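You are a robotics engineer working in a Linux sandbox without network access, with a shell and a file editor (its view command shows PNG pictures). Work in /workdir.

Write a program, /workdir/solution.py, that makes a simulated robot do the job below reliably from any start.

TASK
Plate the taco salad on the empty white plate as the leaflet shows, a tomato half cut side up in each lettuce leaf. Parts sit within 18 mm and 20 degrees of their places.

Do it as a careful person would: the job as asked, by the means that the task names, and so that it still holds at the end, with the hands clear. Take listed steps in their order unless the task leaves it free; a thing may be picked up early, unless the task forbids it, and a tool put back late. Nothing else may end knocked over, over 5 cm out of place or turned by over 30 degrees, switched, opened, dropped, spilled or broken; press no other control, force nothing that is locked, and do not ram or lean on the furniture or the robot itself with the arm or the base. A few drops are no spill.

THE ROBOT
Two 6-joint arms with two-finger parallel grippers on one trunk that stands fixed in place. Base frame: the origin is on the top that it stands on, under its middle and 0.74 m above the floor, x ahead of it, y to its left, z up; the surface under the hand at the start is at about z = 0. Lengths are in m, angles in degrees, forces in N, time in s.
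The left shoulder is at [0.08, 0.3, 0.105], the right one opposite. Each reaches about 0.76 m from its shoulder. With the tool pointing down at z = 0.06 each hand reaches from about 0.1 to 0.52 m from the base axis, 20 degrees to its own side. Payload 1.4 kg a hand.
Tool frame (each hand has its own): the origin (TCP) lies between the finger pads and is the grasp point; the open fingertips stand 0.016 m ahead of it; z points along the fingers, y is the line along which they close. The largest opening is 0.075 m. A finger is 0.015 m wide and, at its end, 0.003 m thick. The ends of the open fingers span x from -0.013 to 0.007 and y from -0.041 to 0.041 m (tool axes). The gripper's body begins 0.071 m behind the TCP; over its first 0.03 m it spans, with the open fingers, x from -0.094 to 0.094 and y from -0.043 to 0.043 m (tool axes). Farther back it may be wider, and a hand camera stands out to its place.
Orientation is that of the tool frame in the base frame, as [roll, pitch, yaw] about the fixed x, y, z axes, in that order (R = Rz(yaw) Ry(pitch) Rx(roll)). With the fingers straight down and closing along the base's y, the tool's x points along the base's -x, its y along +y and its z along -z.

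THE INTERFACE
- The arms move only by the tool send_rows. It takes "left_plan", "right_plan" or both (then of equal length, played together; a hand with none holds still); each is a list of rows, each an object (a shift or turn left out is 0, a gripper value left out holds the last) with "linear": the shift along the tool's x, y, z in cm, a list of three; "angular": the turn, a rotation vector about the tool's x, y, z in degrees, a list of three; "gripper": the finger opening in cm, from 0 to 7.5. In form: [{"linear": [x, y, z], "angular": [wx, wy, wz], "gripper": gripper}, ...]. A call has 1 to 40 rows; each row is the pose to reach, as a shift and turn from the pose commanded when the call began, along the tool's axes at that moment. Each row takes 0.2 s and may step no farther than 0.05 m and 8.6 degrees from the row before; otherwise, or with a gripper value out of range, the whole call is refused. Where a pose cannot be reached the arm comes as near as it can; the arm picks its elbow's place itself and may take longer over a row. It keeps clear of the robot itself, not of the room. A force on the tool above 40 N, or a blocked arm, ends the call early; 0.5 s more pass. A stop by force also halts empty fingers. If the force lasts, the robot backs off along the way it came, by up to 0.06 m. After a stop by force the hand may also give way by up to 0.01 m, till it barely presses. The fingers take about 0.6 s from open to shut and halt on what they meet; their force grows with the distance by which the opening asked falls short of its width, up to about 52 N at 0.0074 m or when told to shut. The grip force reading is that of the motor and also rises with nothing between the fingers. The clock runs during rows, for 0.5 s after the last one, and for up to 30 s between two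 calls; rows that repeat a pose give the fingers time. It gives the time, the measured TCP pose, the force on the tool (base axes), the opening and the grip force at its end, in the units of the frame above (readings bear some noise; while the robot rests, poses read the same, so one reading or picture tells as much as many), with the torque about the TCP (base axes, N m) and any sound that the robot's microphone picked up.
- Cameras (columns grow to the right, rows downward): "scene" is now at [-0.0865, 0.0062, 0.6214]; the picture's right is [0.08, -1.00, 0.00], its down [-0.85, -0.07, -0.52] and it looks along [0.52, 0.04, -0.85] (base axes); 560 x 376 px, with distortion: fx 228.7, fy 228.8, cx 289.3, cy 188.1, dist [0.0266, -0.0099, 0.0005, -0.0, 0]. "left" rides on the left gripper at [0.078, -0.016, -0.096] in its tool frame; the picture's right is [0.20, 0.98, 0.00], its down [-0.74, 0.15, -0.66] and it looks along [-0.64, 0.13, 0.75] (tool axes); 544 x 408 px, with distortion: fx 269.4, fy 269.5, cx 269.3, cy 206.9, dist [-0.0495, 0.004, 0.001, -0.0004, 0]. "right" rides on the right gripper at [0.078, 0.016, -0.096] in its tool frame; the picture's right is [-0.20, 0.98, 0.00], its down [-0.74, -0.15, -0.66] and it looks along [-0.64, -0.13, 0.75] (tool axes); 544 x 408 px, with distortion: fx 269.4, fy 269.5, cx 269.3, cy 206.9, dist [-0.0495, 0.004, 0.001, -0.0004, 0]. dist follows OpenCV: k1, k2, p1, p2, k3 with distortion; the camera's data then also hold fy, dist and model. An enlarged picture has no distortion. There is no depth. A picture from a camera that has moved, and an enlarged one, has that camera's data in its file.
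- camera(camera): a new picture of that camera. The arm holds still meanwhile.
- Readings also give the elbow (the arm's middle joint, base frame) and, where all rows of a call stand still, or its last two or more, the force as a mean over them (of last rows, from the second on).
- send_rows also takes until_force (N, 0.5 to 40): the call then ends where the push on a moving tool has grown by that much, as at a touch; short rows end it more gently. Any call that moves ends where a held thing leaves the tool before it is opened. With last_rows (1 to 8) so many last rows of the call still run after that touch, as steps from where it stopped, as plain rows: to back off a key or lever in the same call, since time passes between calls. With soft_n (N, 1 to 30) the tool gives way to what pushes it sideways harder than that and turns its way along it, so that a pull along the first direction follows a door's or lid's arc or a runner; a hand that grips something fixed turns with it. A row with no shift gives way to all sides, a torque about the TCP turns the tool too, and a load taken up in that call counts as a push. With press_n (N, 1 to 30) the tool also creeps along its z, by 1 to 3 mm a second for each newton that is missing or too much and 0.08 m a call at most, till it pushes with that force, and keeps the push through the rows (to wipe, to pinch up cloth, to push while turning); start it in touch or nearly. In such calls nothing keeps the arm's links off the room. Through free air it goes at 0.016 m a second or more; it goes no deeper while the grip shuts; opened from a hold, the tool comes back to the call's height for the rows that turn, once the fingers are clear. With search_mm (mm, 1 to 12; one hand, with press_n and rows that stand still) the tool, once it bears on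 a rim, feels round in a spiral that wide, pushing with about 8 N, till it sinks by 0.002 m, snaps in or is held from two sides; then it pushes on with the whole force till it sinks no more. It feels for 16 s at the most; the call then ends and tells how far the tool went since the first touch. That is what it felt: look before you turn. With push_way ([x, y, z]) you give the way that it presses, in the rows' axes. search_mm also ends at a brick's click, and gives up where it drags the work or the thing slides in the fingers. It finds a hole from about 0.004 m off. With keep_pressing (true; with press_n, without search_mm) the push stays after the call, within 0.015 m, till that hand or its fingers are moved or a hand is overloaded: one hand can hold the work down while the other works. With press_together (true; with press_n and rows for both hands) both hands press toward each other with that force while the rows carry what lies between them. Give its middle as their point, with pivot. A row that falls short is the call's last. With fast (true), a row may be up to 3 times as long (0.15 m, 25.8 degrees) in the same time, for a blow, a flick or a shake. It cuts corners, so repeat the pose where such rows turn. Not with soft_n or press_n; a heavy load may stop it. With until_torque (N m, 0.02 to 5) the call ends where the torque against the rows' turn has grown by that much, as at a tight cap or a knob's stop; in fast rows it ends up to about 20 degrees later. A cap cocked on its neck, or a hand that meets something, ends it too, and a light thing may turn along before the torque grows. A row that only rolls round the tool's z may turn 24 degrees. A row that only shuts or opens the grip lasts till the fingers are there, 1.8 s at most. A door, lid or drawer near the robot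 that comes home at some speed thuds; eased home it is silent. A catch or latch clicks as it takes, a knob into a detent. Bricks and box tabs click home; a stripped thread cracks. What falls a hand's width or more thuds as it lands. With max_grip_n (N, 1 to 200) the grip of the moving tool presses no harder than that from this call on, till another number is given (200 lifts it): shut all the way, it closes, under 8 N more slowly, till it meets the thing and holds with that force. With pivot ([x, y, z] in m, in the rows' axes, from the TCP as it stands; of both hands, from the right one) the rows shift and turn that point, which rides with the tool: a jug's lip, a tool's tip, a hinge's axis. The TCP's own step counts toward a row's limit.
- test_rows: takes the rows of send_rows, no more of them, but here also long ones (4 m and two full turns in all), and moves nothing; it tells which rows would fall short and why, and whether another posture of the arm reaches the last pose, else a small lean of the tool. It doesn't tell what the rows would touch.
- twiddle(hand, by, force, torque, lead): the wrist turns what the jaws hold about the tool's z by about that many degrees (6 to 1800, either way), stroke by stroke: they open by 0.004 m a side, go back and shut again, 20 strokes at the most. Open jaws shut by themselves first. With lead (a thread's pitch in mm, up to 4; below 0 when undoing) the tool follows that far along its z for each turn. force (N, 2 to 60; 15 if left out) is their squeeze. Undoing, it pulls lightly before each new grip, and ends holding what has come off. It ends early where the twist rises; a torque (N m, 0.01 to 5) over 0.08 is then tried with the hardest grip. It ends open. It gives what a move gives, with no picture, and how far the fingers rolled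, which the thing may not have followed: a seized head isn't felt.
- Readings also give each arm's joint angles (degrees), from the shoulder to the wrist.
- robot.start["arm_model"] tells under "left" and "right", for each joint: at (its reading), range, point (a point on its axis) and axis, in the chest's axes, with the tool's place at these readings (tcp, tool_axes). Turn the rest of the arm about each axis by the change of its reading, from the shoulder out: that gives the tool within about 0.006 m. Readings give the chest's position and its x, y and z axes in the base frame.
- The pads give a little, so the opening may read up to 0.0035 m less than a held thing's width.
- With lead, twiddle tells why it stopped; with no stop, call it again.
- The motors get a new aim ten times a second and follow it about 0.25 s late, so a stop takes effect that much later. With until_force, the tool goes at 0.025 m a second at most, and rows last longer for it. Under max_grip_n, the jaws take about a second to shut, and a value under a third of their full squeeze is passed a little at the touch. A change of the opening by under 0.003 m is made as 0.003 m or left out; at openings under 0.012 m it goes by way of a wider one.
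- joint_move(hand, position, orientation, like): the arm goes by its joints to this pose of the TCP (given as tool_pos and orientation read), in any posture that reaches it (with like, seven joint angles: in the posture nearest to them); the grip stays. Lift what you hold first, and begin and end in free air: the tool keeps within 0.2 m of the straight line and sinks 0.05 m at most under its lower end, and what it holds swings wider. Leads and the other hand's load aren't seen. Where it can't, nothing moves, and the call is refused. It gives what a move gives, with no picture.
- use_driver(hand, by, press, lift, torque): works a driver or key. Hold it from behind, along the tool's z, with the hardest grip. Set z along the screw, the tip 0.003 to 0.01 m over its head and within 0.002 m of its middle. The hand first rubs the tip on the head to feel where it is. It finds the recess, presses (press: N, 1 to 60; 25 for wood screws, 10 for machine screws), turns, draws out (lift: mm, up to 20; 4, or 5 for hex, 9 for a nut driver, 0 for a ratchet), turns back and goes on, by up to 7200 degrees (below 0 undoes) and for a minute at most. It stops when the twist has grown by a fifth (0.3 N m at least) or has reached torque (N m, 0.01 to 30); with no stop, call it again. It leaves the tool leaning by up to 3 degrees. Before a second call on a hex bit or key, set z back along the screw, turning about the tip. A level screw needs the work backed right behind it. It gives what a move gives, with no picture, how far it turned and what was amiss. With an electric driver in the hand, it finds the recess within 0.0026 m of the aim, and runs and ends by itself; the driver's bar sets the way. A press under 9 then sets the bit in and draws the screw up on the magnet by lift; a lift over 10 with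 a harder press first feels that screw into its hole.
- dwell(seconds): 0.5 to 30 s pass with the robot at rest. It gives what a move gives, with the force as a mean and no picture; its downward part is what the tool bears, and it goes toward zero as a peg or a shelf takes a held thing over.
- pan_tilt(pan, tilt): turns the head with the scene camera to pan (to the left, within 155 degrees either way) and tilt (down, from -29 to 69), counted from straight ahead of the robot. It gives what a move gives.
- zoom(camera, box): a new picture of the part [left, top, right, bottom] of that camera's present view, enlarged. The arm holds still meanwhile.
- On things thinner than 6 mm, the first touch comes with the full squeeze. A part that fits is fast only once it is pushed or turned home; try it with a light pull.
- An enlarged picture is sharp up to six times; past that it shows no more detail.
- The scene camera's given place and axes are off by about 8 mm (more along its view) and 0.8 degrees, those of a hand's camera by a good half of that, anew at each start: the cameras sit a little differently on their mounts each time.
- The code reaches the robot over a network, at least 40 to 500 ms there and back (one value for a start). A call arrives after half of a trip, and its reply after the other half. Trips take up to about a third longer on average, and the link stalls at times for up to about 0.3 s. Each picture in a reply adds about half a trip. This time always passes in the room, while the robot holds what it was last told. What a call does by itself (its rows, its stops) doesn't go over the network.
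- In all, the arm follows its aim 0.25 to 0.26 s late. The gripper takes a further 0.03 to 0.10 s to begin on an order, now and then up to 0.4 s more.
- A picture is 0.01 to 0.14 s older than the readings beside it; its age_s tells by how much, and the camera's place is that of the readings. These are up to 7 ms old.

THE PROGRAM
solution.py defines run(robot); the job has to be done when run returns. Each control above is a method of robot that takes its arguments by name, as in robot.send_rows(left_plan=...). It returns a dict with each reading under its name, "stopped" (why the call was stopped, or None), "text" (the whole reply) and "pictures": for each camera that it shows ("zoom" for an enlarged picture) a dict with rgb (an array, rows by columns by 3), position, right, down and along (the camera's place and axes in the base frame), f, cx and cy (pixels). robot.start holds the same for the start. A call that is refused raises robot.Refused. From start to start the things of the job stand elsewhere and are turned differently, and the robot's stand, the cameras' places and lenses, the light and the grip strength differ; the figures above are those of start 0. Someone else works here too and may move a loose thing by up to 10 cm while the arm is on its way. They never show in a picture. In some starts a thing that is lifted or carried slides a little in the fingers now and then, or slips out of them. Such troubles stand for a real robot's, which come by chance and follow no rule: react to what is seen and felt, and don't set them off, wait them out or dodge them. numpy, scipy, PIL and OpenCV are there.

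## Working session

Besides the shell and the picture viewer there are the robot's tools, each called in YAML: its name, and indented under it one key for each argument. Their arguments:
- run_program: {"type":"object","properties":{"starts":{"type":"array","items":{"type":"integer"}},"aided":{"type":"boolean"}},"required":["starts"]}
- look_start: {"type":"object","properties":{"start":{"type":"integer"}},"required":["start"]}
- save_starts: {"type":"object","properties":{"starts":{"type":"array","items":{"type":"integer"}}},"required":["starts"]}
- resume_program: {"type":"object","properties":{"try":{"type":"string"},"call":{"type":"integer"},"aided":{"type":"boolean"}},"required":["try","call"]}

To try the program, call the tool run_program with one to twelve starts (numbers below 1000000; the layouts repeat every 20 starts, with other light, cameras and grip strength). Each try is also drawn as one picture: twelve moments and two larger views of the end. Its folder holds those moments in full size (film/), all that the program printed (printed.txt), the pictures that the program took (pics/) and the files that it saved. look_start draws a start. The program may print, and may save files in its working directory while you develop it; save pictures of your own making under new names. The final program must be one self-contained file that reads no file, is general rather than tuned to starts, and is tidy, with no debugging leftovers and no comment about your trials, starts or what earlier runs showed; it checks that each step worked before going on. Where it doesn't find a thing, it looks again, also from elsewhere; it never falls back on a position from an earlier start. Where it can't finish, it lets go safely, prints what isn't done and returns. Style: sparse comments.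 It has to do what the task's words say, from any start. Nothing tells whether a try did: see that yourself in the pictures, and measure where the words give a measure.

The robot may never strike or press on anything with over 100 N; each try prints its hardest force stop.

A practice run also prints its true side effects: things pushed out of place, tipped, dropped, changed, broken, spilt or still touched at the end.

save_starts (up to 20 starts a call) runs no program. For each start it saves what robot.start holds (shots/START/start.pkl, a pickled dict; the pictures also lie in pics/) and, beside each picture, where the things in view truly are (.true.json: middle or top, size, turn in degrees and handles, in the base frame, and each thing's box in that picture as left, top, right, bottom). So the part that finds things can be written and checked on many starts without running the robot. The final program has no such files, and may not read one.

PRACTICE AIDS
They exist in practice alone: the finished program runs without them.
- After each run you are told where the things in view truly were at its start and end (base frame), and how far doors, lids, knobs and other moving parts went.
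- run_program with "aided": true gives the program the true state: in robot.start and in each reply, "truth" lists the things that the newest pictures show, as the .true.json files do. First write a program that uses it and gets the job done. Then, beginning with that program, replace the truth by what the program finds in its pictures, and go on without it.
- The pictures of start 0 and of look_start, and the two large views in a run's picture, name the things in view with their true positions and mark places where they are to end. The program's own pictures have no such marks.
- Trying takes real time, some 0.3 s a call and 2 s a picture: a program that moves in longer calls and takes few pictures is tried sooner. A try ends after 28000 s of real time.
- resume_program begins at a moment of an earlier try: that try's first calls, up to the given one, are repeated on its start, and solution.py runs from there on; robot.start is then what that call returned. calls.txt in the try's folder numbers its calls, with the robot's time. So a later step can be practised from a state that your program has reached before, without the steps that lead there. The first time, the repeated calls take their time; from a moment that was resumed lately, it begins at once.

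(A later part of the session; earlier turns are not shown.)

run_program:
  starts: [420,421,422,425,427,428,429,431,432,434,437,439]

```text
start 420: the program ran to its end; ended at 739 s after 431 calls; force stops 0; side effects: none; picture: runs/118_start420/film.png
truly, at the start (base frame, m): serving plate middle [0.356, -0.005, 0.012], turned -93.0 degrees; filled tortilla bowl middle [0.444, 0.346, 0.034], turned -146.0 degrees; salsa pot middle [0.308, 0.285, 0.022], turned 76.0 degrees; sour cream pot middle [0.167, 0.245, 0.015], turned -65.0 degrees; lettuce leaf middle [0.235, -0.225, 0.018], turned 86.0 degrees; vine tomato half middle [0.488, -0.391, 0.011], turned 99.0 degrees; lettuce leaf middle [0.3, -0.225, 0.018], turned -93.0 degrees; vine tomato half middle [0.413, -0.346, 0.015], turned 135.0 degrees; lettuce leaf middle [0.433, -0.24, 0.018], turned -96.0 degrees; vine tomato half middle [0.273, -0.417, 0.011], turned 110.0 degrees; lime wedge middle [0.311, -0.355, 0.019], turned -90.0 degrees; lime wedge middle [0.256, -0.355, 0.019], turned -84.0 degrees; prep board middle [0.352, 0.29, 0.004], turned -96.0 degrees; prep board middle [0.35, -0.295, 0.004], turned -90.0 degrees; checked tea towel middle [0.367, 0.535, 0.024], its own corners [[0.404, 0.484, 0.001], [0.246, 0.552, 0.001], [0.293, 0.468, 0.001], [0.553, 0.599, 0.001]], 17% lying open; plating leaflet middle [0.625, 0.0, 0.133], turned -90.0 degrees
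truly, at the end (base frame, m): serving plate middle [0.356, -0.005, 0.012], turned -93.0 degrees; filled tortilla bowl middle [0.355, -0.007, 0.033], turned -91.0 degrees; salsa pot middle [0.271, 0.033, 0.021], turned 11.0 degrees; sour cream pot middle [0.271, -0.043, 0.021], turned 140.0 degrees; lettuce leaf middle [0.449, -0.002, 0.017], turned 91.0 degrees; vine tomato half middle [0.388, 0.091, 0.017], turned 171.0 degrees; lettuce leaf middle [0.387, 0.088, 0.017], turned -23.0 degrees; vine tomato half middle [0.39, -0.086, 0.017], turned 163.0 degrees; lettuce leaf middle [0.391, -0.087, 0.017], turned -160.0 degrees; vine tomato half middle [0.451, -0.003, 0.017], turned -162.0 degrees; lime wedge middle [0.314, 0.08, 0.018], turned 27.0 degrees; lime wedge middle [0.316, -0.086, 0.018], turned 154.0 degrees; checked tea towel middle [0.367, 0.535, 0.024], its own corners [[0.404, 0.484, 0.001], [0.246, 0.552, 0.001], [0.293, 0.468, 0.001], [0.553, 0.599, 0.001]], 17% lying open
The taco salad is plated.

start 421: the program ran to its end; ended at 831 s after 457 calls; force stops 0; side effects: none; picture: runs/118_start421/film.png
truly, at the start (base frame, m): serving plate middle [0.36, 0.0, 0.012], turned -90.0 degrees; filled tortilla bowl middle [0.417, 0.368, 0.034], turned -163.0 degrees; salsa pot middle [0.209, 0.302, 0.02], turned -145.0 degrees; sour cream pot middle [0.304, 0.259, 0.022], turned 75.0 degrees; lettuce leaf middle [0.2, -0.22, 0.014], turned -49.0 degrees; vine tomato half middle [0.459, -0.405, 0.015], turned 155.0 degrees; lettuce leaf middle [0.35, -0.24, 0.018], turned -91.0 degrees; vine tomato half middle [0.398, -0.381, 0.015], turned -166.0 degrees; lettuce leaf middle [0.487, -0.32, 0.015], turned -81.0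 degrees; vine tomato half middle [0.365, -0.325, 0.015], turned -90.0 degrees; lime wedge middle [0.311, -0.355, 0.019], turned -90.0 degrees; lime wedge middle [0.256, -0.355, 0.019], turned -84.0 degrees; prep board middle [0.349, 0.278, 0.004], turned -88.0 degrees; prep board middle [0.35, -0.295, 0.004], turned -90.0 degrees; checked tea towel middle [0.367, 0.535, 0.024], its own corners [[0.404, 0.484, 0.001], [0.246, 0.552, 0.001], [0.293, 0.468, 0.001], [0.553, 0.599, 0.001]], 17% lying open; plating leaflet middle [0.629, -0.004, 0.133], turned -92.0 degrees
truly, at the end (base frame, m): serving plate middle [0.36, 0.0, 0.012], turned -90.0 degrees; filled tortilla bowl middle [0.361, -0.006, 0.033], turned -91.0 degrees; salsa pot middle [0.276, 0.035, 0.021], turned 1.0 degrees; sour cream pot middle [0.275, -0.036, 0.021], turned -104.0 degrees; lettuce leaf middle [0.455, 0.0, 0.017], turned -90.0 degrees; vine tomato half middle [0.398, 0.091, 0.017], turned -119.0 degrees; lettuce leaf middle [0.397, 0.088, 0.017], turned -22.0 degrees; vine tomato half middle [0.457, 0.0, 0.017], turned -44.0 degrees; lettuce leaf middle [0.398, -0.088, 0.017], turned -160.0 degrees; vine tomato half middle [0.396, -0.089, 0.017], turned -85.0 degrees; lime wedge middle [0.326, 0.082, 0.018], turned 25.0 degrees; lime wedge middle [0.32, -0.082, 0.018], turned 155.0 degrees; checked tea towel middle [0.367, 0.535, 0.024], its own corners [[0.404, 0.484, 0.001], [0.246, 0.552, 0.001], [0.293, 0.468, 0.001], [0.553, 0.599, 0.001]], 17% lying open
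The taco salad is plated.

start 422: the program ran to its end; ended at 704 s after 469 calls; force stops 0; side effects: none; picture: runs/118_start422/film.png
truly, at the start (base frame, m): serving plate middle [0.322, 0.01, 0.012], turned -89.0 degrees; filled tortilla bowl middle [0.476, 0.364, 0.034], turned 172.0 degrees; salsa pot middle [0.255, 0.32, 0.022], turned 162.0 degrees; sour cream pot middle [0.263, 0.237, 0.022], turned -111.0 degrees; lettuce leaf middle [0.267, -0.24, 0.018], turned -86.0 degrees; vine tomato half middle [0.459, -0.42, 0.01], turned -119.0 degrees; lettuce leaf middle [0.35, -0.24, 0.018], turned -91.0 degrees; vine tomato half middle [0.405, -0.375, 0.015], turned -90.0 degrees; lettuce leaf middle [0.455, -0.235, 0.018], turned 31.0 degrees; vine tomato half middle [0.467, -0.338, 0.015], turned 28.0 degrees; lime wedge middle [0.173, -0.238, 0.012], turned 116.0 degrees; lime wedge middle [0.256, -0.355, 0.019], turned -84.0 degrees; prep board middle [0.377, 0.291, 0.004], turned -87.0 degrees; prep board middle [0.35, -0.295, 0.004], turned -90.0 degrees; checked tea towel middle [0.367, 0.535, 0.024], its own corners [[0.404, 0.484, 0.001], [0.246, 0.552, 0.001], [0.293, 0.468, 0.001], [0.553, 0.599, 0.001]], 17% lying open; plating leaflet middle [0.628, 0.004, 0.133], turned -90.0 degrees
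truly, at the end (base frame, m): serving plate middle [0.322, 0.01, 0.012], turned -89.0 degrees; filled tortilla bowl middle [0.321, 0.009, 0.033], turned -89.0 degrees; salsa pot middle [0.238, 0.047, 0.021], turned -18.0 degrees; sour cream pot middle [0.238, -0.027, 0.021], turned 38.0 degrees; lettuce leaf middle [0.36, 0.098, 0.017], turned -25.0 degrees; vine tomato half middle [0.362, 0.101, 0.017], turned 73.0 degrees; lettuce leaf middle [0.355, -0.076, 0.017], turned -161.0 degrees; vine tomato half middle [0.416, 0.008, 0.017], turned -109.0 degrees; lettuce leaf middle [0.417, 0.009, 0.017], turned 87.0 degrees; vine tomato half middle [0.356, -0.077, 0.017], turned 69.0 degrees; lime wedge middle [0.284, -0.072, 0.018], turned 155.0 degrees; lime wedge middle [0.291, 0.093, 0.018], turned 23.0 degrees; checked tea towel middle [0.367, 0.535, 0.024], its own corners [[0.404, 0.484, 0.001], [0.246, 0.552, 0.001], [0.293, 0.468, 0.001], [0.553, 0.599, 0.001]], 17% lying open
the fingers missed the tomato; looking again
The taco salad is plated.

start 425: the program ran to its end; ended at 640 s after 419 calls; force stops 0; side effects: none; picture: runs/118_start425/film.png
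truly, at the start (base frame, m): serving plate middle [0.303, 0.099, 0.012], turned 173.0 degrees; filled tortilla bowl middle [0.444, 0.371, 0.034], turned -4.0 degrees; salsa pot middle [0.318, 0.32, 0.022], turned 16.0 degrees; sour cream pot middle [0.21, 0.354, 0.02], turned 154.0 degrees; lettuce leaf middle [0.256, -0.145, 0.018], turned -169.0 degrees; vine tomato half middle [0.461, -0.257, 0.015], turned 78.0 degrees; lettuce leaf middle [0.347, -0.252, 0.018], turned -4.0 degrees; vine tomato half middle [0.337, -0.32, 0.01], turned -75.0 degrees; lettuce leaf middle [0.475, -0.195, 0.018], turned 172.0 degrees; vine tomato half middle [0.457, -0.318, 0.011], turned 35.0 degrees; lime wedge middle [0.171, -0.126, 0.012], turned 72.0 degrees; lime wedge middle [0.256, -0.255, 0.019], turned -84.0 degrees; prep board middle [0.35, 0.375, 0.004], turned -90.0 degrees; prep board middle [0.35, -0.195, 0.004], turned -90.0 degrees; plating leaflet middle [0.626, 0.088, 0.133], turned -88.0 degrees; checked tea towel middle [0.367, 0.635, 0.024], its own corners [[0.404, 0.584, 0.001], [0.246, 0.652, 0.001], [0.293, 0.568, 0.001], [0.553, 0.699, 0.001]], 17% lying open
truly, at the end (base frame, m): serving plate middle [0.303, 0.099, 0.012], turned 173.0 degrees; filled tortilla bowl middle [0.3, 0.101, 0.033], turned -91.0 degrees; salsa pot middle [0.219, 0.138, 0.021], turned -56.0 degrees; sour cream pot middle [0.219, 0.062, 0.021], turned 29.0 degrees; lettuce leaf middle [0.34, 0.014, 0.017], turned 19.0 degrees; vine tomato half middle [0.338, 0.015, 0.017], turned 2.0 degrees; lettuce leaf middle [0.338, 0.187, 0.017], turned -19.0 degrees; vine tomato half middle [0.4, 0.102, 0.017], turned 37.0 degrees; lettuce leaf middle [0.399, 0.098, 0.017],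 turned -96.0 degrees; vine tomato half middle [0.342, 0.188, 0.017], turned -147.0 degrees; lime wedge middle [0.263, 0.018, 0.018], turned 155.0 degrees; lime wedge middle [0.268, 0.184, 0.018], turned 23.0 degrees; checked tea towel middle [0.367, 0.635, 0.024], its own corners [[0.404, 0.584, 0.001], [0.246, 0.652, 0.001], [0.293, 0.568, 0.001], [0.553, 0.699, 0.001]], 17% lying open; prep board middle [0.35, 0.375, 0.004], turned -90.0 degrees
the salsa is not where it was; looking again
The taco salad is plated.

start 427: the program ran to its end; ended at 721 s after 477 calls; force stops 0; side effects: none; picture: runs/118_start427/film.png
truly, at the start (base frame, m): serving plate middle [0.341, 0.055, 0.012], turned -85.0 degrees; filled tortilla bowl middle [0.444, 0.404, 0.034], turned 55.0 degrees; salsa pot middle [0.171, 0.352, 0.015], turned -179.0 degrees; sour cream pot middle [0.246, 0.298, 0.022], turned 31.0 degrees; lettuce leaf middle [0.201, -0.167, 0.014], turned 138.0 degrees; vine tomato half middle [0.488, -0.364, 0.008], turned 77.0 degrees; lettuce leaf middle [0.312, -0.183, 0.018], turned 140.0 degrees; vine tomato half middle [0.378, -0.326, 0.015], turned 93.0 degrees; lettuce leaf middle [0.474, -0.245, 0.018], turned -156.0 degrees; vine tomato half middle [0.367, -0.273, 0.015], turned -90.0 degrees; lime wedge middle [0.313, -0.303, 0.019], turned -90.0 degrees; lime wedge middle [0.258, -0.303, 0.019], turned -84.0 degrees; prep board middle [0.36, 0.329, 0.004], turned -91.0 degrees; prep board middle [0.351, -0.243, 0.004], turned -90.0 degrees; checked tea towel middle [0.367, 0.585, 0.024], its own corners [[0.404, 0.534, 0.001], [0.246, 0.602, 0.001], [0.293, 0.518, 0.001], [0.553, 0.649, 0.001]], 17% lying open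; plating leaflet middle [0.627, 0.04, 0.133], turned -93.0 degrees
truly, at the end (base frame, m): serving plate middle [0.341, 0.055, 0.012], turned -85.0 degrees; filled tortilla bowl middle [0.34, 0.058, 0.033], turned -89.0 degrees; salsa pot middle [0.257, 0.089, 0.021], turned 32.0 degrees; sour cream pot middle [0.258, 0.017, 0.021], turned -105.0 degrees; lettuce leaf middle [0.38, -0.031, 0.017], turned 23.0 degrees; vine tomato half middle [0.376, 0.148, 0.017], turned 78.0 degrees; lettuce leaf middle [0.374, 0.145, 0.017], turned -22.0 degrees; vine tomato half middle [0.44, 0.062, 0.019], turned 6.0 degrees; lettuce leaf middle [0.435, 0.057, 0.017], turned -88.0 degrees; vine tomato half middle [0.378, -0.031, 0.017], turned -84.0 degrees; lime wedge middle [0.301, 0.136, 0.018], turned 28.0 degrees; lime wedge middle [0.304, -0.028, 0.018], turned 156.0 degrees; checked tea towel middle [0.367, 0.585, 0.024], its own corners [[0.404, 0.534, 0.001], [0.246, 0.602, 0.001], [0.293, 0.518, 0.001], [0.553, 0.649, 0.001]], 17% lying open
the fingers missed the leaf; looking again
The taco salad is plated.

start 428: the program ran to its end; ended at 698 s after 452 calls; force stops 0; side effects: none; picture: runs/118_start428/film.png
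truly, at the start (base frame, m): serving plate middle [0.36, 0.1, 0.012], turned -90.0 degrees; filled tortilla bowl middle [0.436, 0.359, 0.034], turned 9.0 degrees; salsa pot middle [0.325, 0.321, 0.022], turned 89.0 degrees; lettuce leaf middle [0.267, -0.14, 0.018], turned -86.0 degrees; vine tomato half middle [0.257, -0.319, 0.01], turned -175.0 degrees; lettuce leaf middle [0.35, -0.14, 0.018], turned -91.0 degrees; vine tomato half middle [0.309, -0.32, 0.01], turned 62.0 degrees; lettuce leaf middle [0.474, -0.115, 0.018], turned 109.0 degrees; vine tomato half middle [0.471, -0.266, 0.015], turned -54.0 degrees; lime wedge middle [0.311, -0.255, 0.019], turned -90.0 degrees; lime wedge middle [0.256, -0.255, 0.019], turned -84.0 degrees; prep board middle [0.366, 0.401, 0.004], turned -80.0 degrees; prep board middle [0.35, -0.195, 0.004], turned -90.0 degrees; plating leaflet middle [0.628, 0.086, 0.133], turned -89.0 degrees; checked tea towel middle [0.367, 0.635, 0.024], its own corners [[0.404, 0.584, 0.001], [0.246, 0.652, 0.001], [0.293, 0.568, 0.001], [0.553, 0.699, 0.001]], 17% lying open
truly, at the end (base frame, m): serving plate middle [0.36, 0.1, 0.012], turned -90.0 degrees; filled tortilla bowl middle [0.358, 0.104, 0.033], turned -91.0 degrees; salsa pot middle [0.274, 0.139, 0.021], turned -39.0 degrees; sour cream pot middle [0.277, 0.061, 0.021], turned 138.0 degrees; lettuce leaf middle [0.457, 0.099, 0.017], turned 90.0 degrees; vine tomato half middle [0.393, 0.188, 0.017], turned 128.0 degrees; lettuce leaf middle [0.391, 0.189, 0.017], turned -30.0 degrees; vine tomato half middle [0.459, 0.098, 0.017], turned 171.0 degrees; lettuce leaf middle [0.394, 0.018, 0.017], turned -160.0 degrees; vine tomato half middle [0.393, 0.016,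 0.017], turned -86.0 degrees; lime wedge middle [0.319, 0.017, 0.018], turned 155.0 degrees; lime wedge middle [0.32, 0.184, 0.018], turned 26.0 degrees; checked tea towel middle [0.367, 0.635, 0.024], its own corners [[0.404, 0.584, 0.001], [0.246, 0.652, 0.001], [0.293, 0.568, 0.001], [0.553, 0.699, 0.001]], 17% lying open
The taco salad is plated.

start 429: the program ran to its end; ended at 765 s after 447 calls; force stops 0; side effects: none; picture: runs/118_start429/film.png
truly, at the start (base frame, m): serving plate middle [0.352, 0.107, 0.012], turned -89.0 degrees; filled tortilla bowl middle [0.386, 0.355, 0.034], turned -163.0 degrees; salsa pot middle [0.203, 0.31, 0.019], turned -92.0 degrees; lettuce leaf middle [0.209, -0.113, 0.015], turned 0.0 degrees; vine tomato half middle [0.463, -0.256, 0.015], turned -76.0 degrees; lettuce leaf middle [0.325, -0.114, 0.018], turned 77.0 degrees; vine tomato half middle [0.485, -0.308, 0.01], turned 95.0 degrees; lettuce leaf middle [0.456, -0.152, 0.018], turned 9.0 degrees; vine tomato half middle [0.366, -0.308, 0.015], turned -75.0 degrees; lime wedge middle [0.311, -0.255, 0.019], turned -90.0 degrees; lime wedge middle [0.256, -0.255, 0.019], turned -84.0 degrees; prep board middle [0.35, 0.375, 0.004], turned -90.0 degrees; prep board middle [0.35, -0.195, 0.004], turned -90.0 degrees; plating leaflet middle [0.629, 0.085, 0.133], turned -88.0 degrees; checked tea towel middle [0.367, 0.635, 0.024], its own corners [[0.404, 0.584, 0.001], [0.246, 0.652, 0.001], [0.293, 0.568, 0.001], [0.553, 0.699, 0.001]], 17% lying open
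truly, at the end (base frame, m): serving plate middle [0.352, 0.107, 0.012], turned -89.0 degrees; filled tortilla bowl middle [0.352, 0.103, 0.033], turned -91.0 degrees; salsa pot middle [0.267, 0.144, 0.021], turned -163.0 degrees; sour cream pot middle [0.27, 0.069, 0.021], turned 159.0 degrees; lettuce leaf middle [0.386, 0.198, 0.017], turned 164.0 degrees; vine tomato half middle [0.385, 0.022, 0.017], turned -174.0 degrees; lettuce leaf middle [0.387, 0.022, 0.017], turned 24.0 degrees; vine tomato half middle [0.386, 0.2, 0.017], turned -149.0 degrees; lettuce leaf middle [0.447, 0.11, 0.017], turned -91.0 degrees; vine tomato half middle [0.449, 0.113, 0.017], turned -120.0 degrees; lime wedge middle [0.314, 0.025, 0.018], turned 155.0 degrees; lime wedge middle [0.315, 0.19, 0.018], turned 25.0 degrees; checked tea towel middle [0.367, 0.635, 0.024], its own corners [[0.404, 0.584, 0.001], [0.246, 0.652, 0.001], [0.293, 0.568, 0.001], [0.553, 0.699, 0.001]], 17% lying open
the salsa slipped; looking again
The taco salad is plated.

start 431: the program ran to its end; ended at 697 s after 407 calls; force stops 0; side effects: none; picture: runs/118_start431/film.png
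truly, at the start (base frame, m): serving plate middle [0.297, 0.003, 0.012], turned 91.0 degrees; filled tortilla bowl middle [0.344, 0.375, 0.034], turned -28.0 degrees; salsa pot middle [0.199, 0.296, 0.015], turned 155.0 degrees; sour cream pot middle [0.26, 0.244, 0.022], turned 76.0 degrees; lettuce leaf middle [0.164, -0.198, 0.011], turned -23.0 degrees; vine tomato half middle [0.386, -0.374, 0.015], turned 148.0 degrees; lettuce leaf middle [0.265, -0.237, 0.018], turned -85.0 degrees; vine tomato half middle [0.487, -0.26, 0.011], turned -80.0 degrees; lettuce leaf middle [0.471, -0.4, 0.018], turned 81.0 degrees; vine tomato half middle [0.403, -0.258, 0.015], turned -93.0 degrees; lime wedge middle [0.311, -0.355, 0.019], turned -90.0 degrees; lime wedge middle [0.256, -0.355, 0.019], turned -84.0 degrees; prep board middle [0.355, 0.28, 0.004], turned -99.0 degrees; prep board middle [0.35, -0.295, 0.004], turned -90.0 degrees; checked tea towel middle [0.367, 0.535, 0.024], its own corners [[0.404, 0.484, 0.001], [0.246, 0.552, 0.001], [0.293, 0.468, 0.001], [0.553, 0.599, 0.001]], 17% lying open; plating leaflet middle [0.622, 0.005, 0.133], turned -90.0 degrees
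truly, at the end (base frame, m): serving plate middle [0.297, 0.003, 0.012], turned 91.0 degrees; filled tortilla bowl middle [0.291, 0.007, 0.033], turned -92.0 degrees; salsa pot middle [0.213, 0.041, 0.021], turned 58.0 degrees; sour cream pot middle [0.214, -0.035, 0.021], turned -125.0 degrees; lettuce leaf middle [0.392, 0.004, 0.017], turned -89.0 degrees; vine tomato half middle [0.393, 0.004, 0.017], turned -114.0 degrees; lettuce leaf middle [0.331, -0.08, 0.017], turned -158.0 degrees; vine tomato half middle [0.329, 0.094, 0.017], turned 4.0 degrees; lettuce leaf middle [0.331, 0.096, 0.017], turned 161.0 degrees; vine tomato half middle [0.33, -0.081, 0.017], turned -68.0 degrees; lime wedge middle [0.259, -0.079, 0.018], turned 155.0 degrees; lime wedge middle [0.257, 0.086, 0.018], turned 26.0 degrees; checked tea towel middle [0.367, 0.535, 0.024], its own corners [[0.404, 0.484, 0.001], [0.246, 0.552, 0.001], [0.293, 0.468, 0.001], [0.553, 0.599, 0.001]], 17% lying open
the salsa is not where it was; looking again
The taco salad is plated.

start 432: the program ran to its end; ended at 711 s after 418 calls; force stops 0; side effects: none; picture: runs/118_start432/film.png
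truly, at the start (base frame, m): serving plate middle [0.344, 0.01, 0.012], turned -92.0 degrees; filled tortilla bowl middle [0.493, 0.336, 0.033], turned 88.0 degrees; salsa pot middle [0.311, 0.32, 0.022], turned -52.0 degrees; sour cream pot middle [0.302, 0.226, 0.022], turned 43.0 degrees; lettuce leaf middle [0.24, -0.22, 0.018], turned 163.0 degrees; vine tomato half middle [0.476, -0.385, 0.015], turned 121.0 degrees; lettuce leaf middle [0.35, -0.24, 0.018], turned -91.0 degrees; vine tomato half middle [0.405, -0.42, 0.01], turned 15.0 degrees; lettuce leaf middle [0.46, -0.207, 0.018], turned 126.0 degrees; vine tomato half middle [0.336, -0.417, 0.011], turned 8.0 degrees; lime wedge middle [0.311, -0.355, 0.019], turned -90.0 degrees; lime wedge middle [0.256, -0.355, 0.019], turned -84.0 degrees; prep board middle [0.354, 0.281, 0.004], turned -92.0 degrees; prep board middle [0.35, -0.295, 0.004], turned -90.0 degrees; checked tea towel middle [0.367, 0.535, 0.024], its own corners [[0.404, 0.484, 0.001], [0.246, 0.552, 0.001], [0.293, 0.468, 0.001], [0.553, 0.599, 0.001]], 17% lying open; plating leaflet middle [0.625, 0.0, 0.133], turned -90.0 degrees
truly, at the end (base frame, m): serving plate middle [0.344, 0.01, 0.012], turned -92.0 degrees; filled tortilla bowl middle [0.342, 0.011, 0.033], turned -91.0 degrees; salsa pot middle [0.261, 0.047, 0.021], turned 44.0 degrees; sour cream pot middle [0.262, -0.025, 0.021], turned -159.0 degrees; lettuce leaf middle [0.378, 0.099, 0.017], turned -20.0 degrees; vine tomato half middle [0.379, -0.075, 0.017], turned 31.0 degrees; lettuce leaf middle [0.436, 0.015, 0.017], turned -86.0 degrees; vine tomato half middle [0.439, 0.016, 0.018], turned 104.0 degrees; lettuce leaf middle [0.378, -0.077, 0.017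], turned 22.0 degrees; vine tomato half middle [0.38, 0.101, 0.017], turned 165.0 degrees; lime wedge middle [0.308, 0.094, 0.018], turned 25.0 degrees; lime wedge middle [0.306, -0.069, 0.018], turned 154.0 degrees; checked tea towel middle [0.367, 0.535, 0.024], its own corners [[0.404, 0.484, 0.001], [0.246, 0.552, 0.001], [0.293, 0.468, 0.001], [0.553, 0.599, 0.001]], 17% lying open
The taco salad is plated.

start 434: the program ran to its end; ended at 771 s after 438 calls; force stops 0; side effects: none; picture: runs/118_start434/film.png
truly, at the start (base frame, m): serving plate middle [0.39, 0.113, 0.012], turned -138.0 degrees; filled tortilla bowl middle [0.66, 0.354, 0.034], turned -158.0 degrees; salsa pot middle [0.406, 0.377, 0.015], turned 48.0 degrees; sour cream pot middle [0.537, 0.289, 0.022], turned -126.0 degrees; lettuce leaf middle [0.169, 0.037, 0.018], turned 164.0 degrees; vine tomato half middle [0.044, -0.144, 0.01], turned -50.0 degrees; lettuce leaf middle [0.194, -0.087, 0.018], turned 135.0 degrees; vine tomato half middle [0.201, -0.277, 0.01], turned -179.0 degrees; lettuce leaf middle [0.296, -0.136, 0.018], turned -23.0 degrees; vine tomato half middle [0.17, -0.134, 0.015], turned -135.0 degrees; lime wedge middle [0.11, -0.117, 0.019], turned -135.0 degrees; lime wedge middle [0.072, -0.078, 0.019], turned -129.0 degrees; prep board middle [0.606, 0.291, 0.004], turned -142.0 degrees; prep board middle [0.18, -0.103, 0.004], turned -135.0 degrees; plating leaflet middle [0.584, -0.093, 0.133], turned -135.0 degrees; checked tea towel middle [0.78, 0.472, 0.024], its own corners [[0.769, 0.411, 0.001], [0.706, 0.57, 0.001], [0.679, 0.478, 0.001], [0.956, 0.386, 0.001]], 17% lying open
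truly, at the end (base frame, m): serving plate middle [0.39, 0.113, 0.012], turned -138.0 degrees; filled tortilla bowl middle [0.389, 0.109, 0.033], turned -134.0 degrees; salsa pot middle [0.356, 0.198, 0.021], turned 154.0 degrees; sour cream pot middle [0.302, 0.142, 0.021], turned 170.0 degrees; lettuce leaf middle [0.478, 0.148, 0.017], turned 113.0 degrees; vine tomato half middle [0.46, 0.042, 0.017], turned 113.0 degrees; lettuce leaf middle [0.458, 0.045, 0.017], turned 43.0 degrees; vine tomato half middle [0.48, 0.147, 0.017], turned 106.0 degrees; lettuce leaf middle [0.352, 0.026, 0.017], turned -22.0 degrees; vine tomato half middle [0.351, 0.026, 0.017], turned -114.0 degrees; lime wedge middle [0.307, 0.078, 0.018], turned 112.0 degrees; lime wedge middle [0.42, 0.196, 0.018], turned -19.0 degrees
The taco salad is plated.

start 437: the program ran to its end; ended at 716 s after 458 calls; force stops 0; side effects: none; picture: runs/118_start437/film.png
truly, at the start (base frame, m): serving plate middle [0.351, 0.103, 0.012], turned -89.0 degrees; filled tortilla bowl middle [0.416, 0.478, 0.033], turned -74.0 degrees; salsa pot middle [0.166, 0.307, 0.015], turned 120.0 degrees; sour cream pot middle [0.246, 0.312, 0.022], turned 126.0 degrees; lettuce leaf middle [0.244, -0.091, 0.018], turned 4.0 degrees; vine tomato half middle [0.357, -0.294, 0.015], turned 80.0 degrees; lettuce leaf middle [0.35, -0.14, 0.018], turned -91.0 degrees; vine tomato half middle [0.476, -0.266, 0.015], turned -135.0 degrees; lettuce leaf middle [0.447, -0.14, 0.018], turned 175.0 degrees; vine tomato half middle [0.417, -0.268, 0.015], turned -71.0 degrees; lime wedge middle [0.311, -0.255, 0.019], turned -90.0 degrees; lime wedge middle [0.256, -0.255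, 0.019], turned -84.0 degrees; prep board middle [0.35, 0.375, 0.004], turned -90.0 degrees; prep board middle [0.35, -0.195, 0.004], turned -90.0 degrees; plating leaflet middle [0.614, 0.097, 0.133], turned -90.0 degrees; checked tea towel middle [0.367, 0.635, 0.024], its own corners [[0.404, 0.584, 0.001], [0.246, 0.652, 0.001], [0.293, 0.568, 0.001], [0.553, 0.699, 0.001]], 17% lying open
truly, at the end (base frame, m): serving plate middle [0.351, 0.103, 0.012], turned -89.0 degrees; filled tortilla bowl middle [0.352, 0.098, 0.033], turned -92.0 degrees; salsa pot middle [0.267, 0.14, 0.021], turned -87.0 degrees; sour cream pot middle [0.268, 0.066, 0.021], turned -84.0 degrees; lettuce leaf middle [0.384, 0.192, 0.017], turned -23.0 degrees; vine tomato half middle [0.387, 0.194, 0.017], turned 83.0 degrees; lettuce leaf middle [0.382, 0.016, 0.017], turned -160.0 degrees; vine tomato half middle [0.444, 0.104, 0.017], turned -52.0 degrees; lettuce leaf middle [0.443, 0.103, 0.017], turned 90.0 degrees; vine tomato half middle [0.383, 0.015, 0.017], turned -29.0 degrees; lime wedge middle [0.312, 0.022, 0.018], turned 155.0 degrees; lime wedge middle [0.31, 0.188, 0.018], turned 27.0 degrees; checked tea towel middle [0.367, 0.635, 0.024], its own corners [[0.404, 0.584, 0.001], [0.246, 0.652, 0.001], [0.293, 0.568, 0.001], [0.553, 0.699, 0.001]], 17% lying open; prep board middle [0.35, 0.375, 0.004], turned -90.0 degrees
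The taco salad is plated.

start 439: the program ran to its end; ended at 690 s after 436 calls; force stops 0; side effects: none; picture: runs/118_start439/film.png
truly, at the start (base frame, m): serving plate middle [0.272, 0.004, 0.012], turned -88.0 degrees; filled tortilla bowl middle [0.371, 0.349, 0.034], turned 101.0 degrees; salsa pot middle [0.246, 0.296, 0.022], turned 62.0 degrees; sour cream pot middle [0.236, 0.214, 0.022], turned -49.0 degrees; lettuce leaf middle [0.2, -0.284, 0.018], turned 23.0 degrees; vine tomato half middle [0.375, -0.334, 0.015], turned 5.0 degrees; lettuce leaf middle [0.302, -0.243, 0.018], turned -91.0 degrees; vine tomato half middle [0.4, -0.387, 0.015], turned 173.0 degrees; lettuce leaf middle [0.385, -0.244, 0.018], turned -96.0 degrees; vine tomato half middle [0.312, -0.397, 0.015], turned -84.0 degrees; lime wedge middle [0.263, -0.358, 0.019], turned -90.0 degrees; lime wedge middle [0.208, -0.358, 0.019], turned -84.0 degrees; prep board middle [0.296, 0.282, 0.004], turned -93.0 degrees; prep board middle [0.302, -0.298, 0.004], turned -90.0 degrees; checked tea towel middle [0.317, 0.535, 0.024], its own corners [[0.354, 0.484, 0.001], [0.196, 0.552, 0.001], [0.243, 0.468, 0.001], [0.503, 0.599, 0.001]], 17% lying open; plating leaflet middle [0.548, -0.007, 0.133], turned -89.0 degrees
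truly, at the end (base frame, m): serving plate middle [0.272, 0.004, 0.012], turned -88.0 degrees; filled tortilla bowl middle [0.274, 0.005, 0.033], turned -91.0 degrees; salsa pot middle [0.189, 0.04, 0.021], turned -136.0 degrees; sour cream pot middle [0.189, -0.035, 0.021], turned 169.0 degrees; lettuce leaf middle [0.306, 0.092, 0.017], turned 162.0 degrees; vine tomato half middle [0.307, -0.084, 0.017], turned 36.0 degrees; lettuce leaf middle [0.307, -0.083, 0.017], turned -160.0 degrees; vine tomato half middle [0.37, 0.004, 0.017], turned -81.0 degrees; lettuce leaf middle [0.368, 0.006, 0.017], turned -91.0 degrees; vine tomato half middle [0.308, 0.094, 0.017], turned -38.0 degrees; lime wedge middle [0.234, 0.088, 0.018], turned 24.0 degrees; lime wedge middle [0.235, -0.078, 0.018], turned 154.0 degrees; checked tea towel middle [0.317, 0.535, 0.024], its own corners [[0.354, 0.484, 0.001], [0.196, 0.552, 0.001], [0.243, 0.468, 0.001], [0.503, 0.599, 0.001]], 17% lying open; prep board middle [0.296, 0.282, 0.004], turned -93.0 degrees
The taco salad is plated.
```

```bash
cd /workdir/dev; cat judge.py; python judge.py <<'EOF'
420 0|356 -5|355 -7 -91|271 33|271 -43|449 -2 91 387 88 -23 391 -87 -160|388 91 390 -86 451 -3|314 80 27 316 -86 154
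421 0|360 0|361 -6 -91|276 35|275 -36|455 0 -90 397 88 -22 398 -88 -160|398 91 457 0 396 -89|326 82 25 320 -82 155
422 0|322 10|321 9 -89|238 47|238 -27|360 98 -25 355 -76 -161 417 9 87|362 101 416 8 356 -77|284 -72 155 291 93 23
425 0|303 99|300 101 -91|219 138|219 62|340 14 19 338 187 -19 399 98 -96|338 15 400 102 342 188|263 18 155 268 184 23
427 0|341 55|340 58 -89|257 89|258 17|380 -31 23 374 145 -22 435 57 -88|376 148 440 62 378 -31|301 136 28 304 -28 156
428 0|360 100|358 104 -91|274 139|277 61|457 99 90 391 189 -30 394 18 -160|393 188 459 98 393 16|319 17 155 320 184 26
429 0|352 107|352 103 -91|267 144|270 69|386 198 164 387 22 24 447 110 -91|385 22 386 200 449 113|314 25 155 315 190 25
431 0|297 3|291 7 -92|213 41|214 -35|392 4 -89 331 -80 -158 331 96 161|393 4 329 94 330 -81|259 -79 155 257 86 26
432 0|344 10|342 11 -91|261 47|262 -25|378 99 -20 436 15 -86 378 -77 22|379 -75 439 16 380 101|308 94 25 306 -69 154
434 -45|390 113|389 109 -134|356 198|302 142|478 148 113 458 45 43 352 26 -22|460 42 480 147 351 26|307 78 112 420 196 -19
437 0|351 103|352 98 -92|267 140|268 66|384 192 -23 382 16 -160 443 103 90|387 194 444 104 383 15|312 22 155 310 188 27
439 0|272 4|274 5 -91|189 40|189 -35|306 92 162 307 -83 -160 368 6 -91|307 -84 370 4 308 94|234 88 24 235 -78 154
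EOF
ls ../runs/118_start427 ../runs/118_start427/film
```

```text
"""lines: start facing | plate x y | bowl x y yaw | salsa x y | sour x y | 3x leaf x y yaw | 3x tomato x y | 2x lime x y yaw (mm, deg)"""
import sys,numpy as np
for line in sys.stdin:
    if not line.strip(): continue
    g=[np.array(p.split(),float) for p in line.split('|')]
    (s,f),pl=g[0],g[1]; worst=[0,0]
    def chk(p,bear,r,face=None,per=360):
        a=np.radians(f+bear); d=np.hypot(*(p[:2]-pl-r*np.array([np.cos(a),np.sin(a)])))
        return d,(0 if face is None else abs((p[2]-(f+bear+face)+per/2)%per-per/2))
    res=[chk(g[2],0,0,-90),chk(g[3],156,91),chk(g[4],-156,91)]
    res+=[min(chk(p,b,91,90,180) for p in g[5].reshape(3,3)) for b in(0,68,-68)]
    res+=[min(chk(p,b,91) for p in g[6].reshape(3,2)) for b in(0,68,-68)]
    res+=[min(chk(p,b,91,-90) for p in g[7].reshape(2,3)) for b in(115,-115)]
    res=np.array(res); print(int(s),'worst mm %.0f deg %.0f'%tuple(res.max(0)),'OK' if (res.max(0)<(18,20)).all() else 'FAIL')
420 worst mm 12 deg 2 OK
421 worst mm 8 deg 2 OK
422 worst mm 9 deg 3 OK
425 worst mm 7 deg 6 OK
427 worst mm 11 deg 3 OK
428 worst mm 8 deg 8 OK
429 worst mm 9 deg 6 OK
431 worst mm 9 deg 3 OK
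432 worst mm 7 deg 4 OK
434 worst mm 9 deg 2 OK
437 worst mm 7 deg 2 OK
439 worst mm 7 deg 4 OK
../runs/118_start427:
calls.txt
film
film.png
pics
printed.txt
solution.py

../runs/118_start427/film:
00_0s.png
01_40s.png
02_73s.png
03_125s.png
04_190s.png
05_254s.png
06_355s.png
07_445s.png
08_501s.png
09_583s.png
10_668s.png
11_721s.png
```

View /workdir/runs/118_start427/film.png

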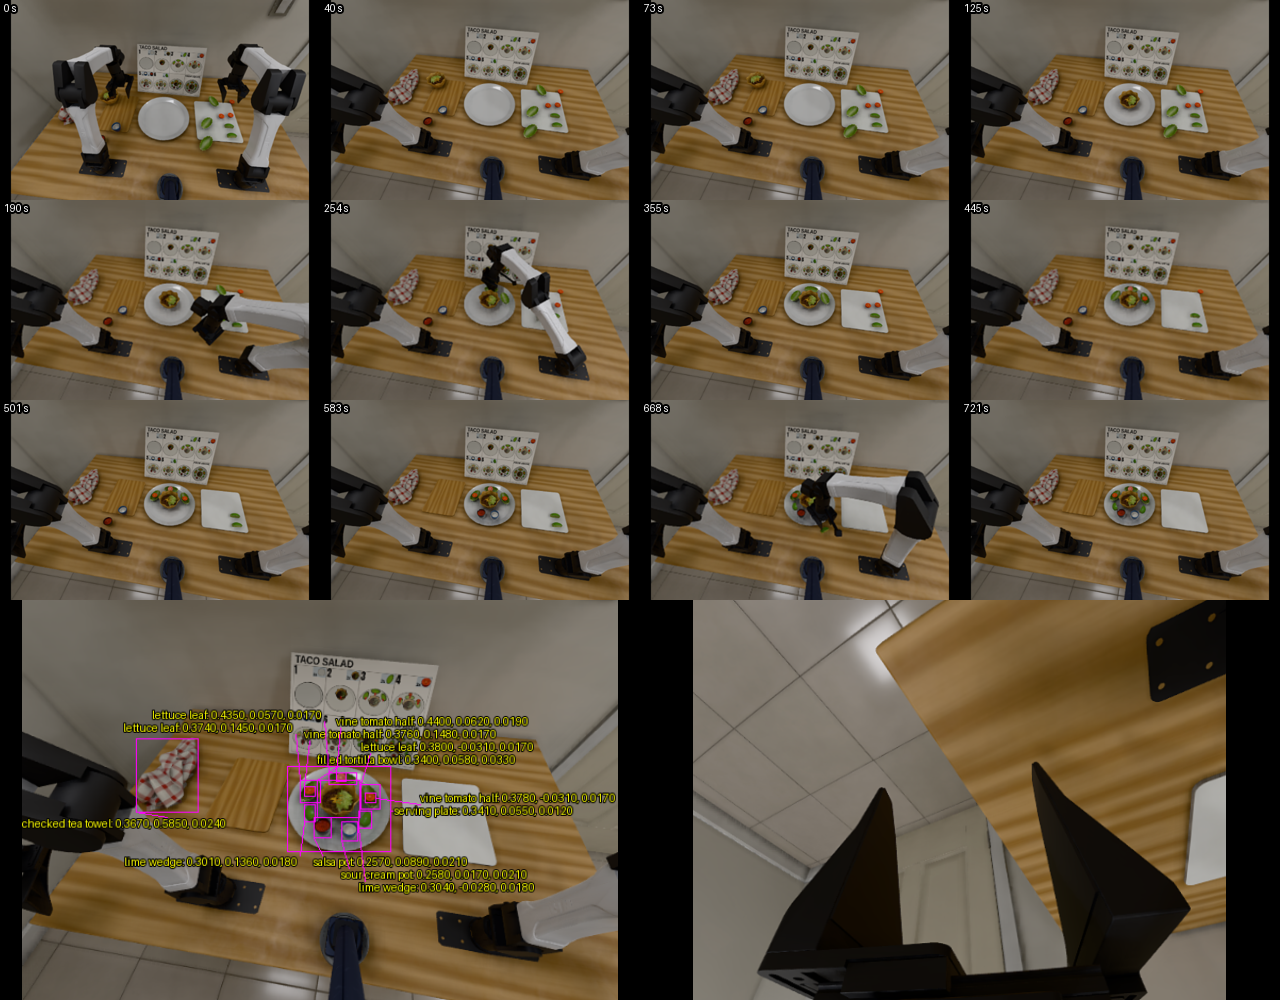

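```bash
cd /workdir/dev; cat t_fin.py | head -40; ls ../runs/118_start427/pics | tail -12; tail -14 ../runs/118_start427/calls.txt
```

```text
from rep import *
E={}
for d in sorted(glob.glob('/workdir/runs/'+sys.argv[1]+'/calls.pkl')):
    r=Run(d.split('/')[3])
    tr=[c[2]['truth'] for c in r.calls if c[0]=='camera' and c[1]['camera']=='scene' and c[2].get('truth')][-1]
    n,plate,parts=r.parts[-1]
    pl=np.array([t for t in tr if 'plate' in t['name']][0]['centre'])
    F=rot_z(round(r.facing/(15*DEG))*15*DEG); G=rot_z(r.facing)
    for kind,T in parts:
        c=[t for t in tr if KIND.get(t['name'])==kind]
        if not c: continue
        t=min(c,key=lambda t:np.linalg.norm((t['centre']-pl-(T[:3,3]-plate))[:2]))
        e=((T[:3,3]-plate)@G-(t['centre']-pl)@F)[:2]*1e3
        dy=wrap((yaw_of(T)-r.facing)/DEG-(t['yaw']-round(r.facing/(15*DEG))*15),180)
        E.setdefault(kind,[]).append(np.r_[e,dy if kind in PERIOD else 0,tilt_of(T)/DEG-t['tilt']])
for k,v in E.items():
    v=np.array(v); print(k,len(v),'mean',v.mean(0),'std',v.std(0),'max',np.abs(v).max(0), 'maxdist',np.hypot(v[:,0],v[:,1]).max().round(1))
494_zoom.json
494_zoom.png
497_zoom.json
497_zoom.png
507_left.json
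507_left.png
518_left.json
518_left.png
520_scene.json
520_scene.png
521_zoom.json
521_zoom.png
464 702.2 s camera
465 703.7 s send_rows
466 705.1 s send_rows
467 706.1 s dwell
468 707.5 s send_rows
469 708.5 s send_rows
470 709.3 s send_rows
471 711.1 s send_rows
472 712.5 s send_rows
473 713.6 s dwell
474 713.7 s camera
475 720.2 s send_rows
476 720.2 s camera
477 720.5 s zoom
```

```bash
cd /workdir; python - <<'EOF'
import glob
from PIL import Image, ImageDraw
runs=sorted(glob.glob('runs/118_start*'))
W,H=480,380
M=Image.new('RGB',(4*W,3*H))
for i,r in enumerate(runs):
    scene=sorted(glob.glob(r+'/pics/*_scene.png'))[-1]
    z=[f for f in sorted(glob.glob(r+'/pics/*_zoom.png')) if f>scene][0]
    im=Image.open(z).convert('RGB'); im.thumbnail((W,H))
    ImageDraw.Draw(im).text((4,4),r[-3:],fill=(255,255,0))
    M.paste(im,((i%4)*W,(i//4)*H))
M.save('dev/ends_118.png')
EOF
cmp solution.py runs/118_start427/solution.py && echo same; grep -h -i 'force\|drop' runs/118_start*/printed.txt | head
```

```text
same
```

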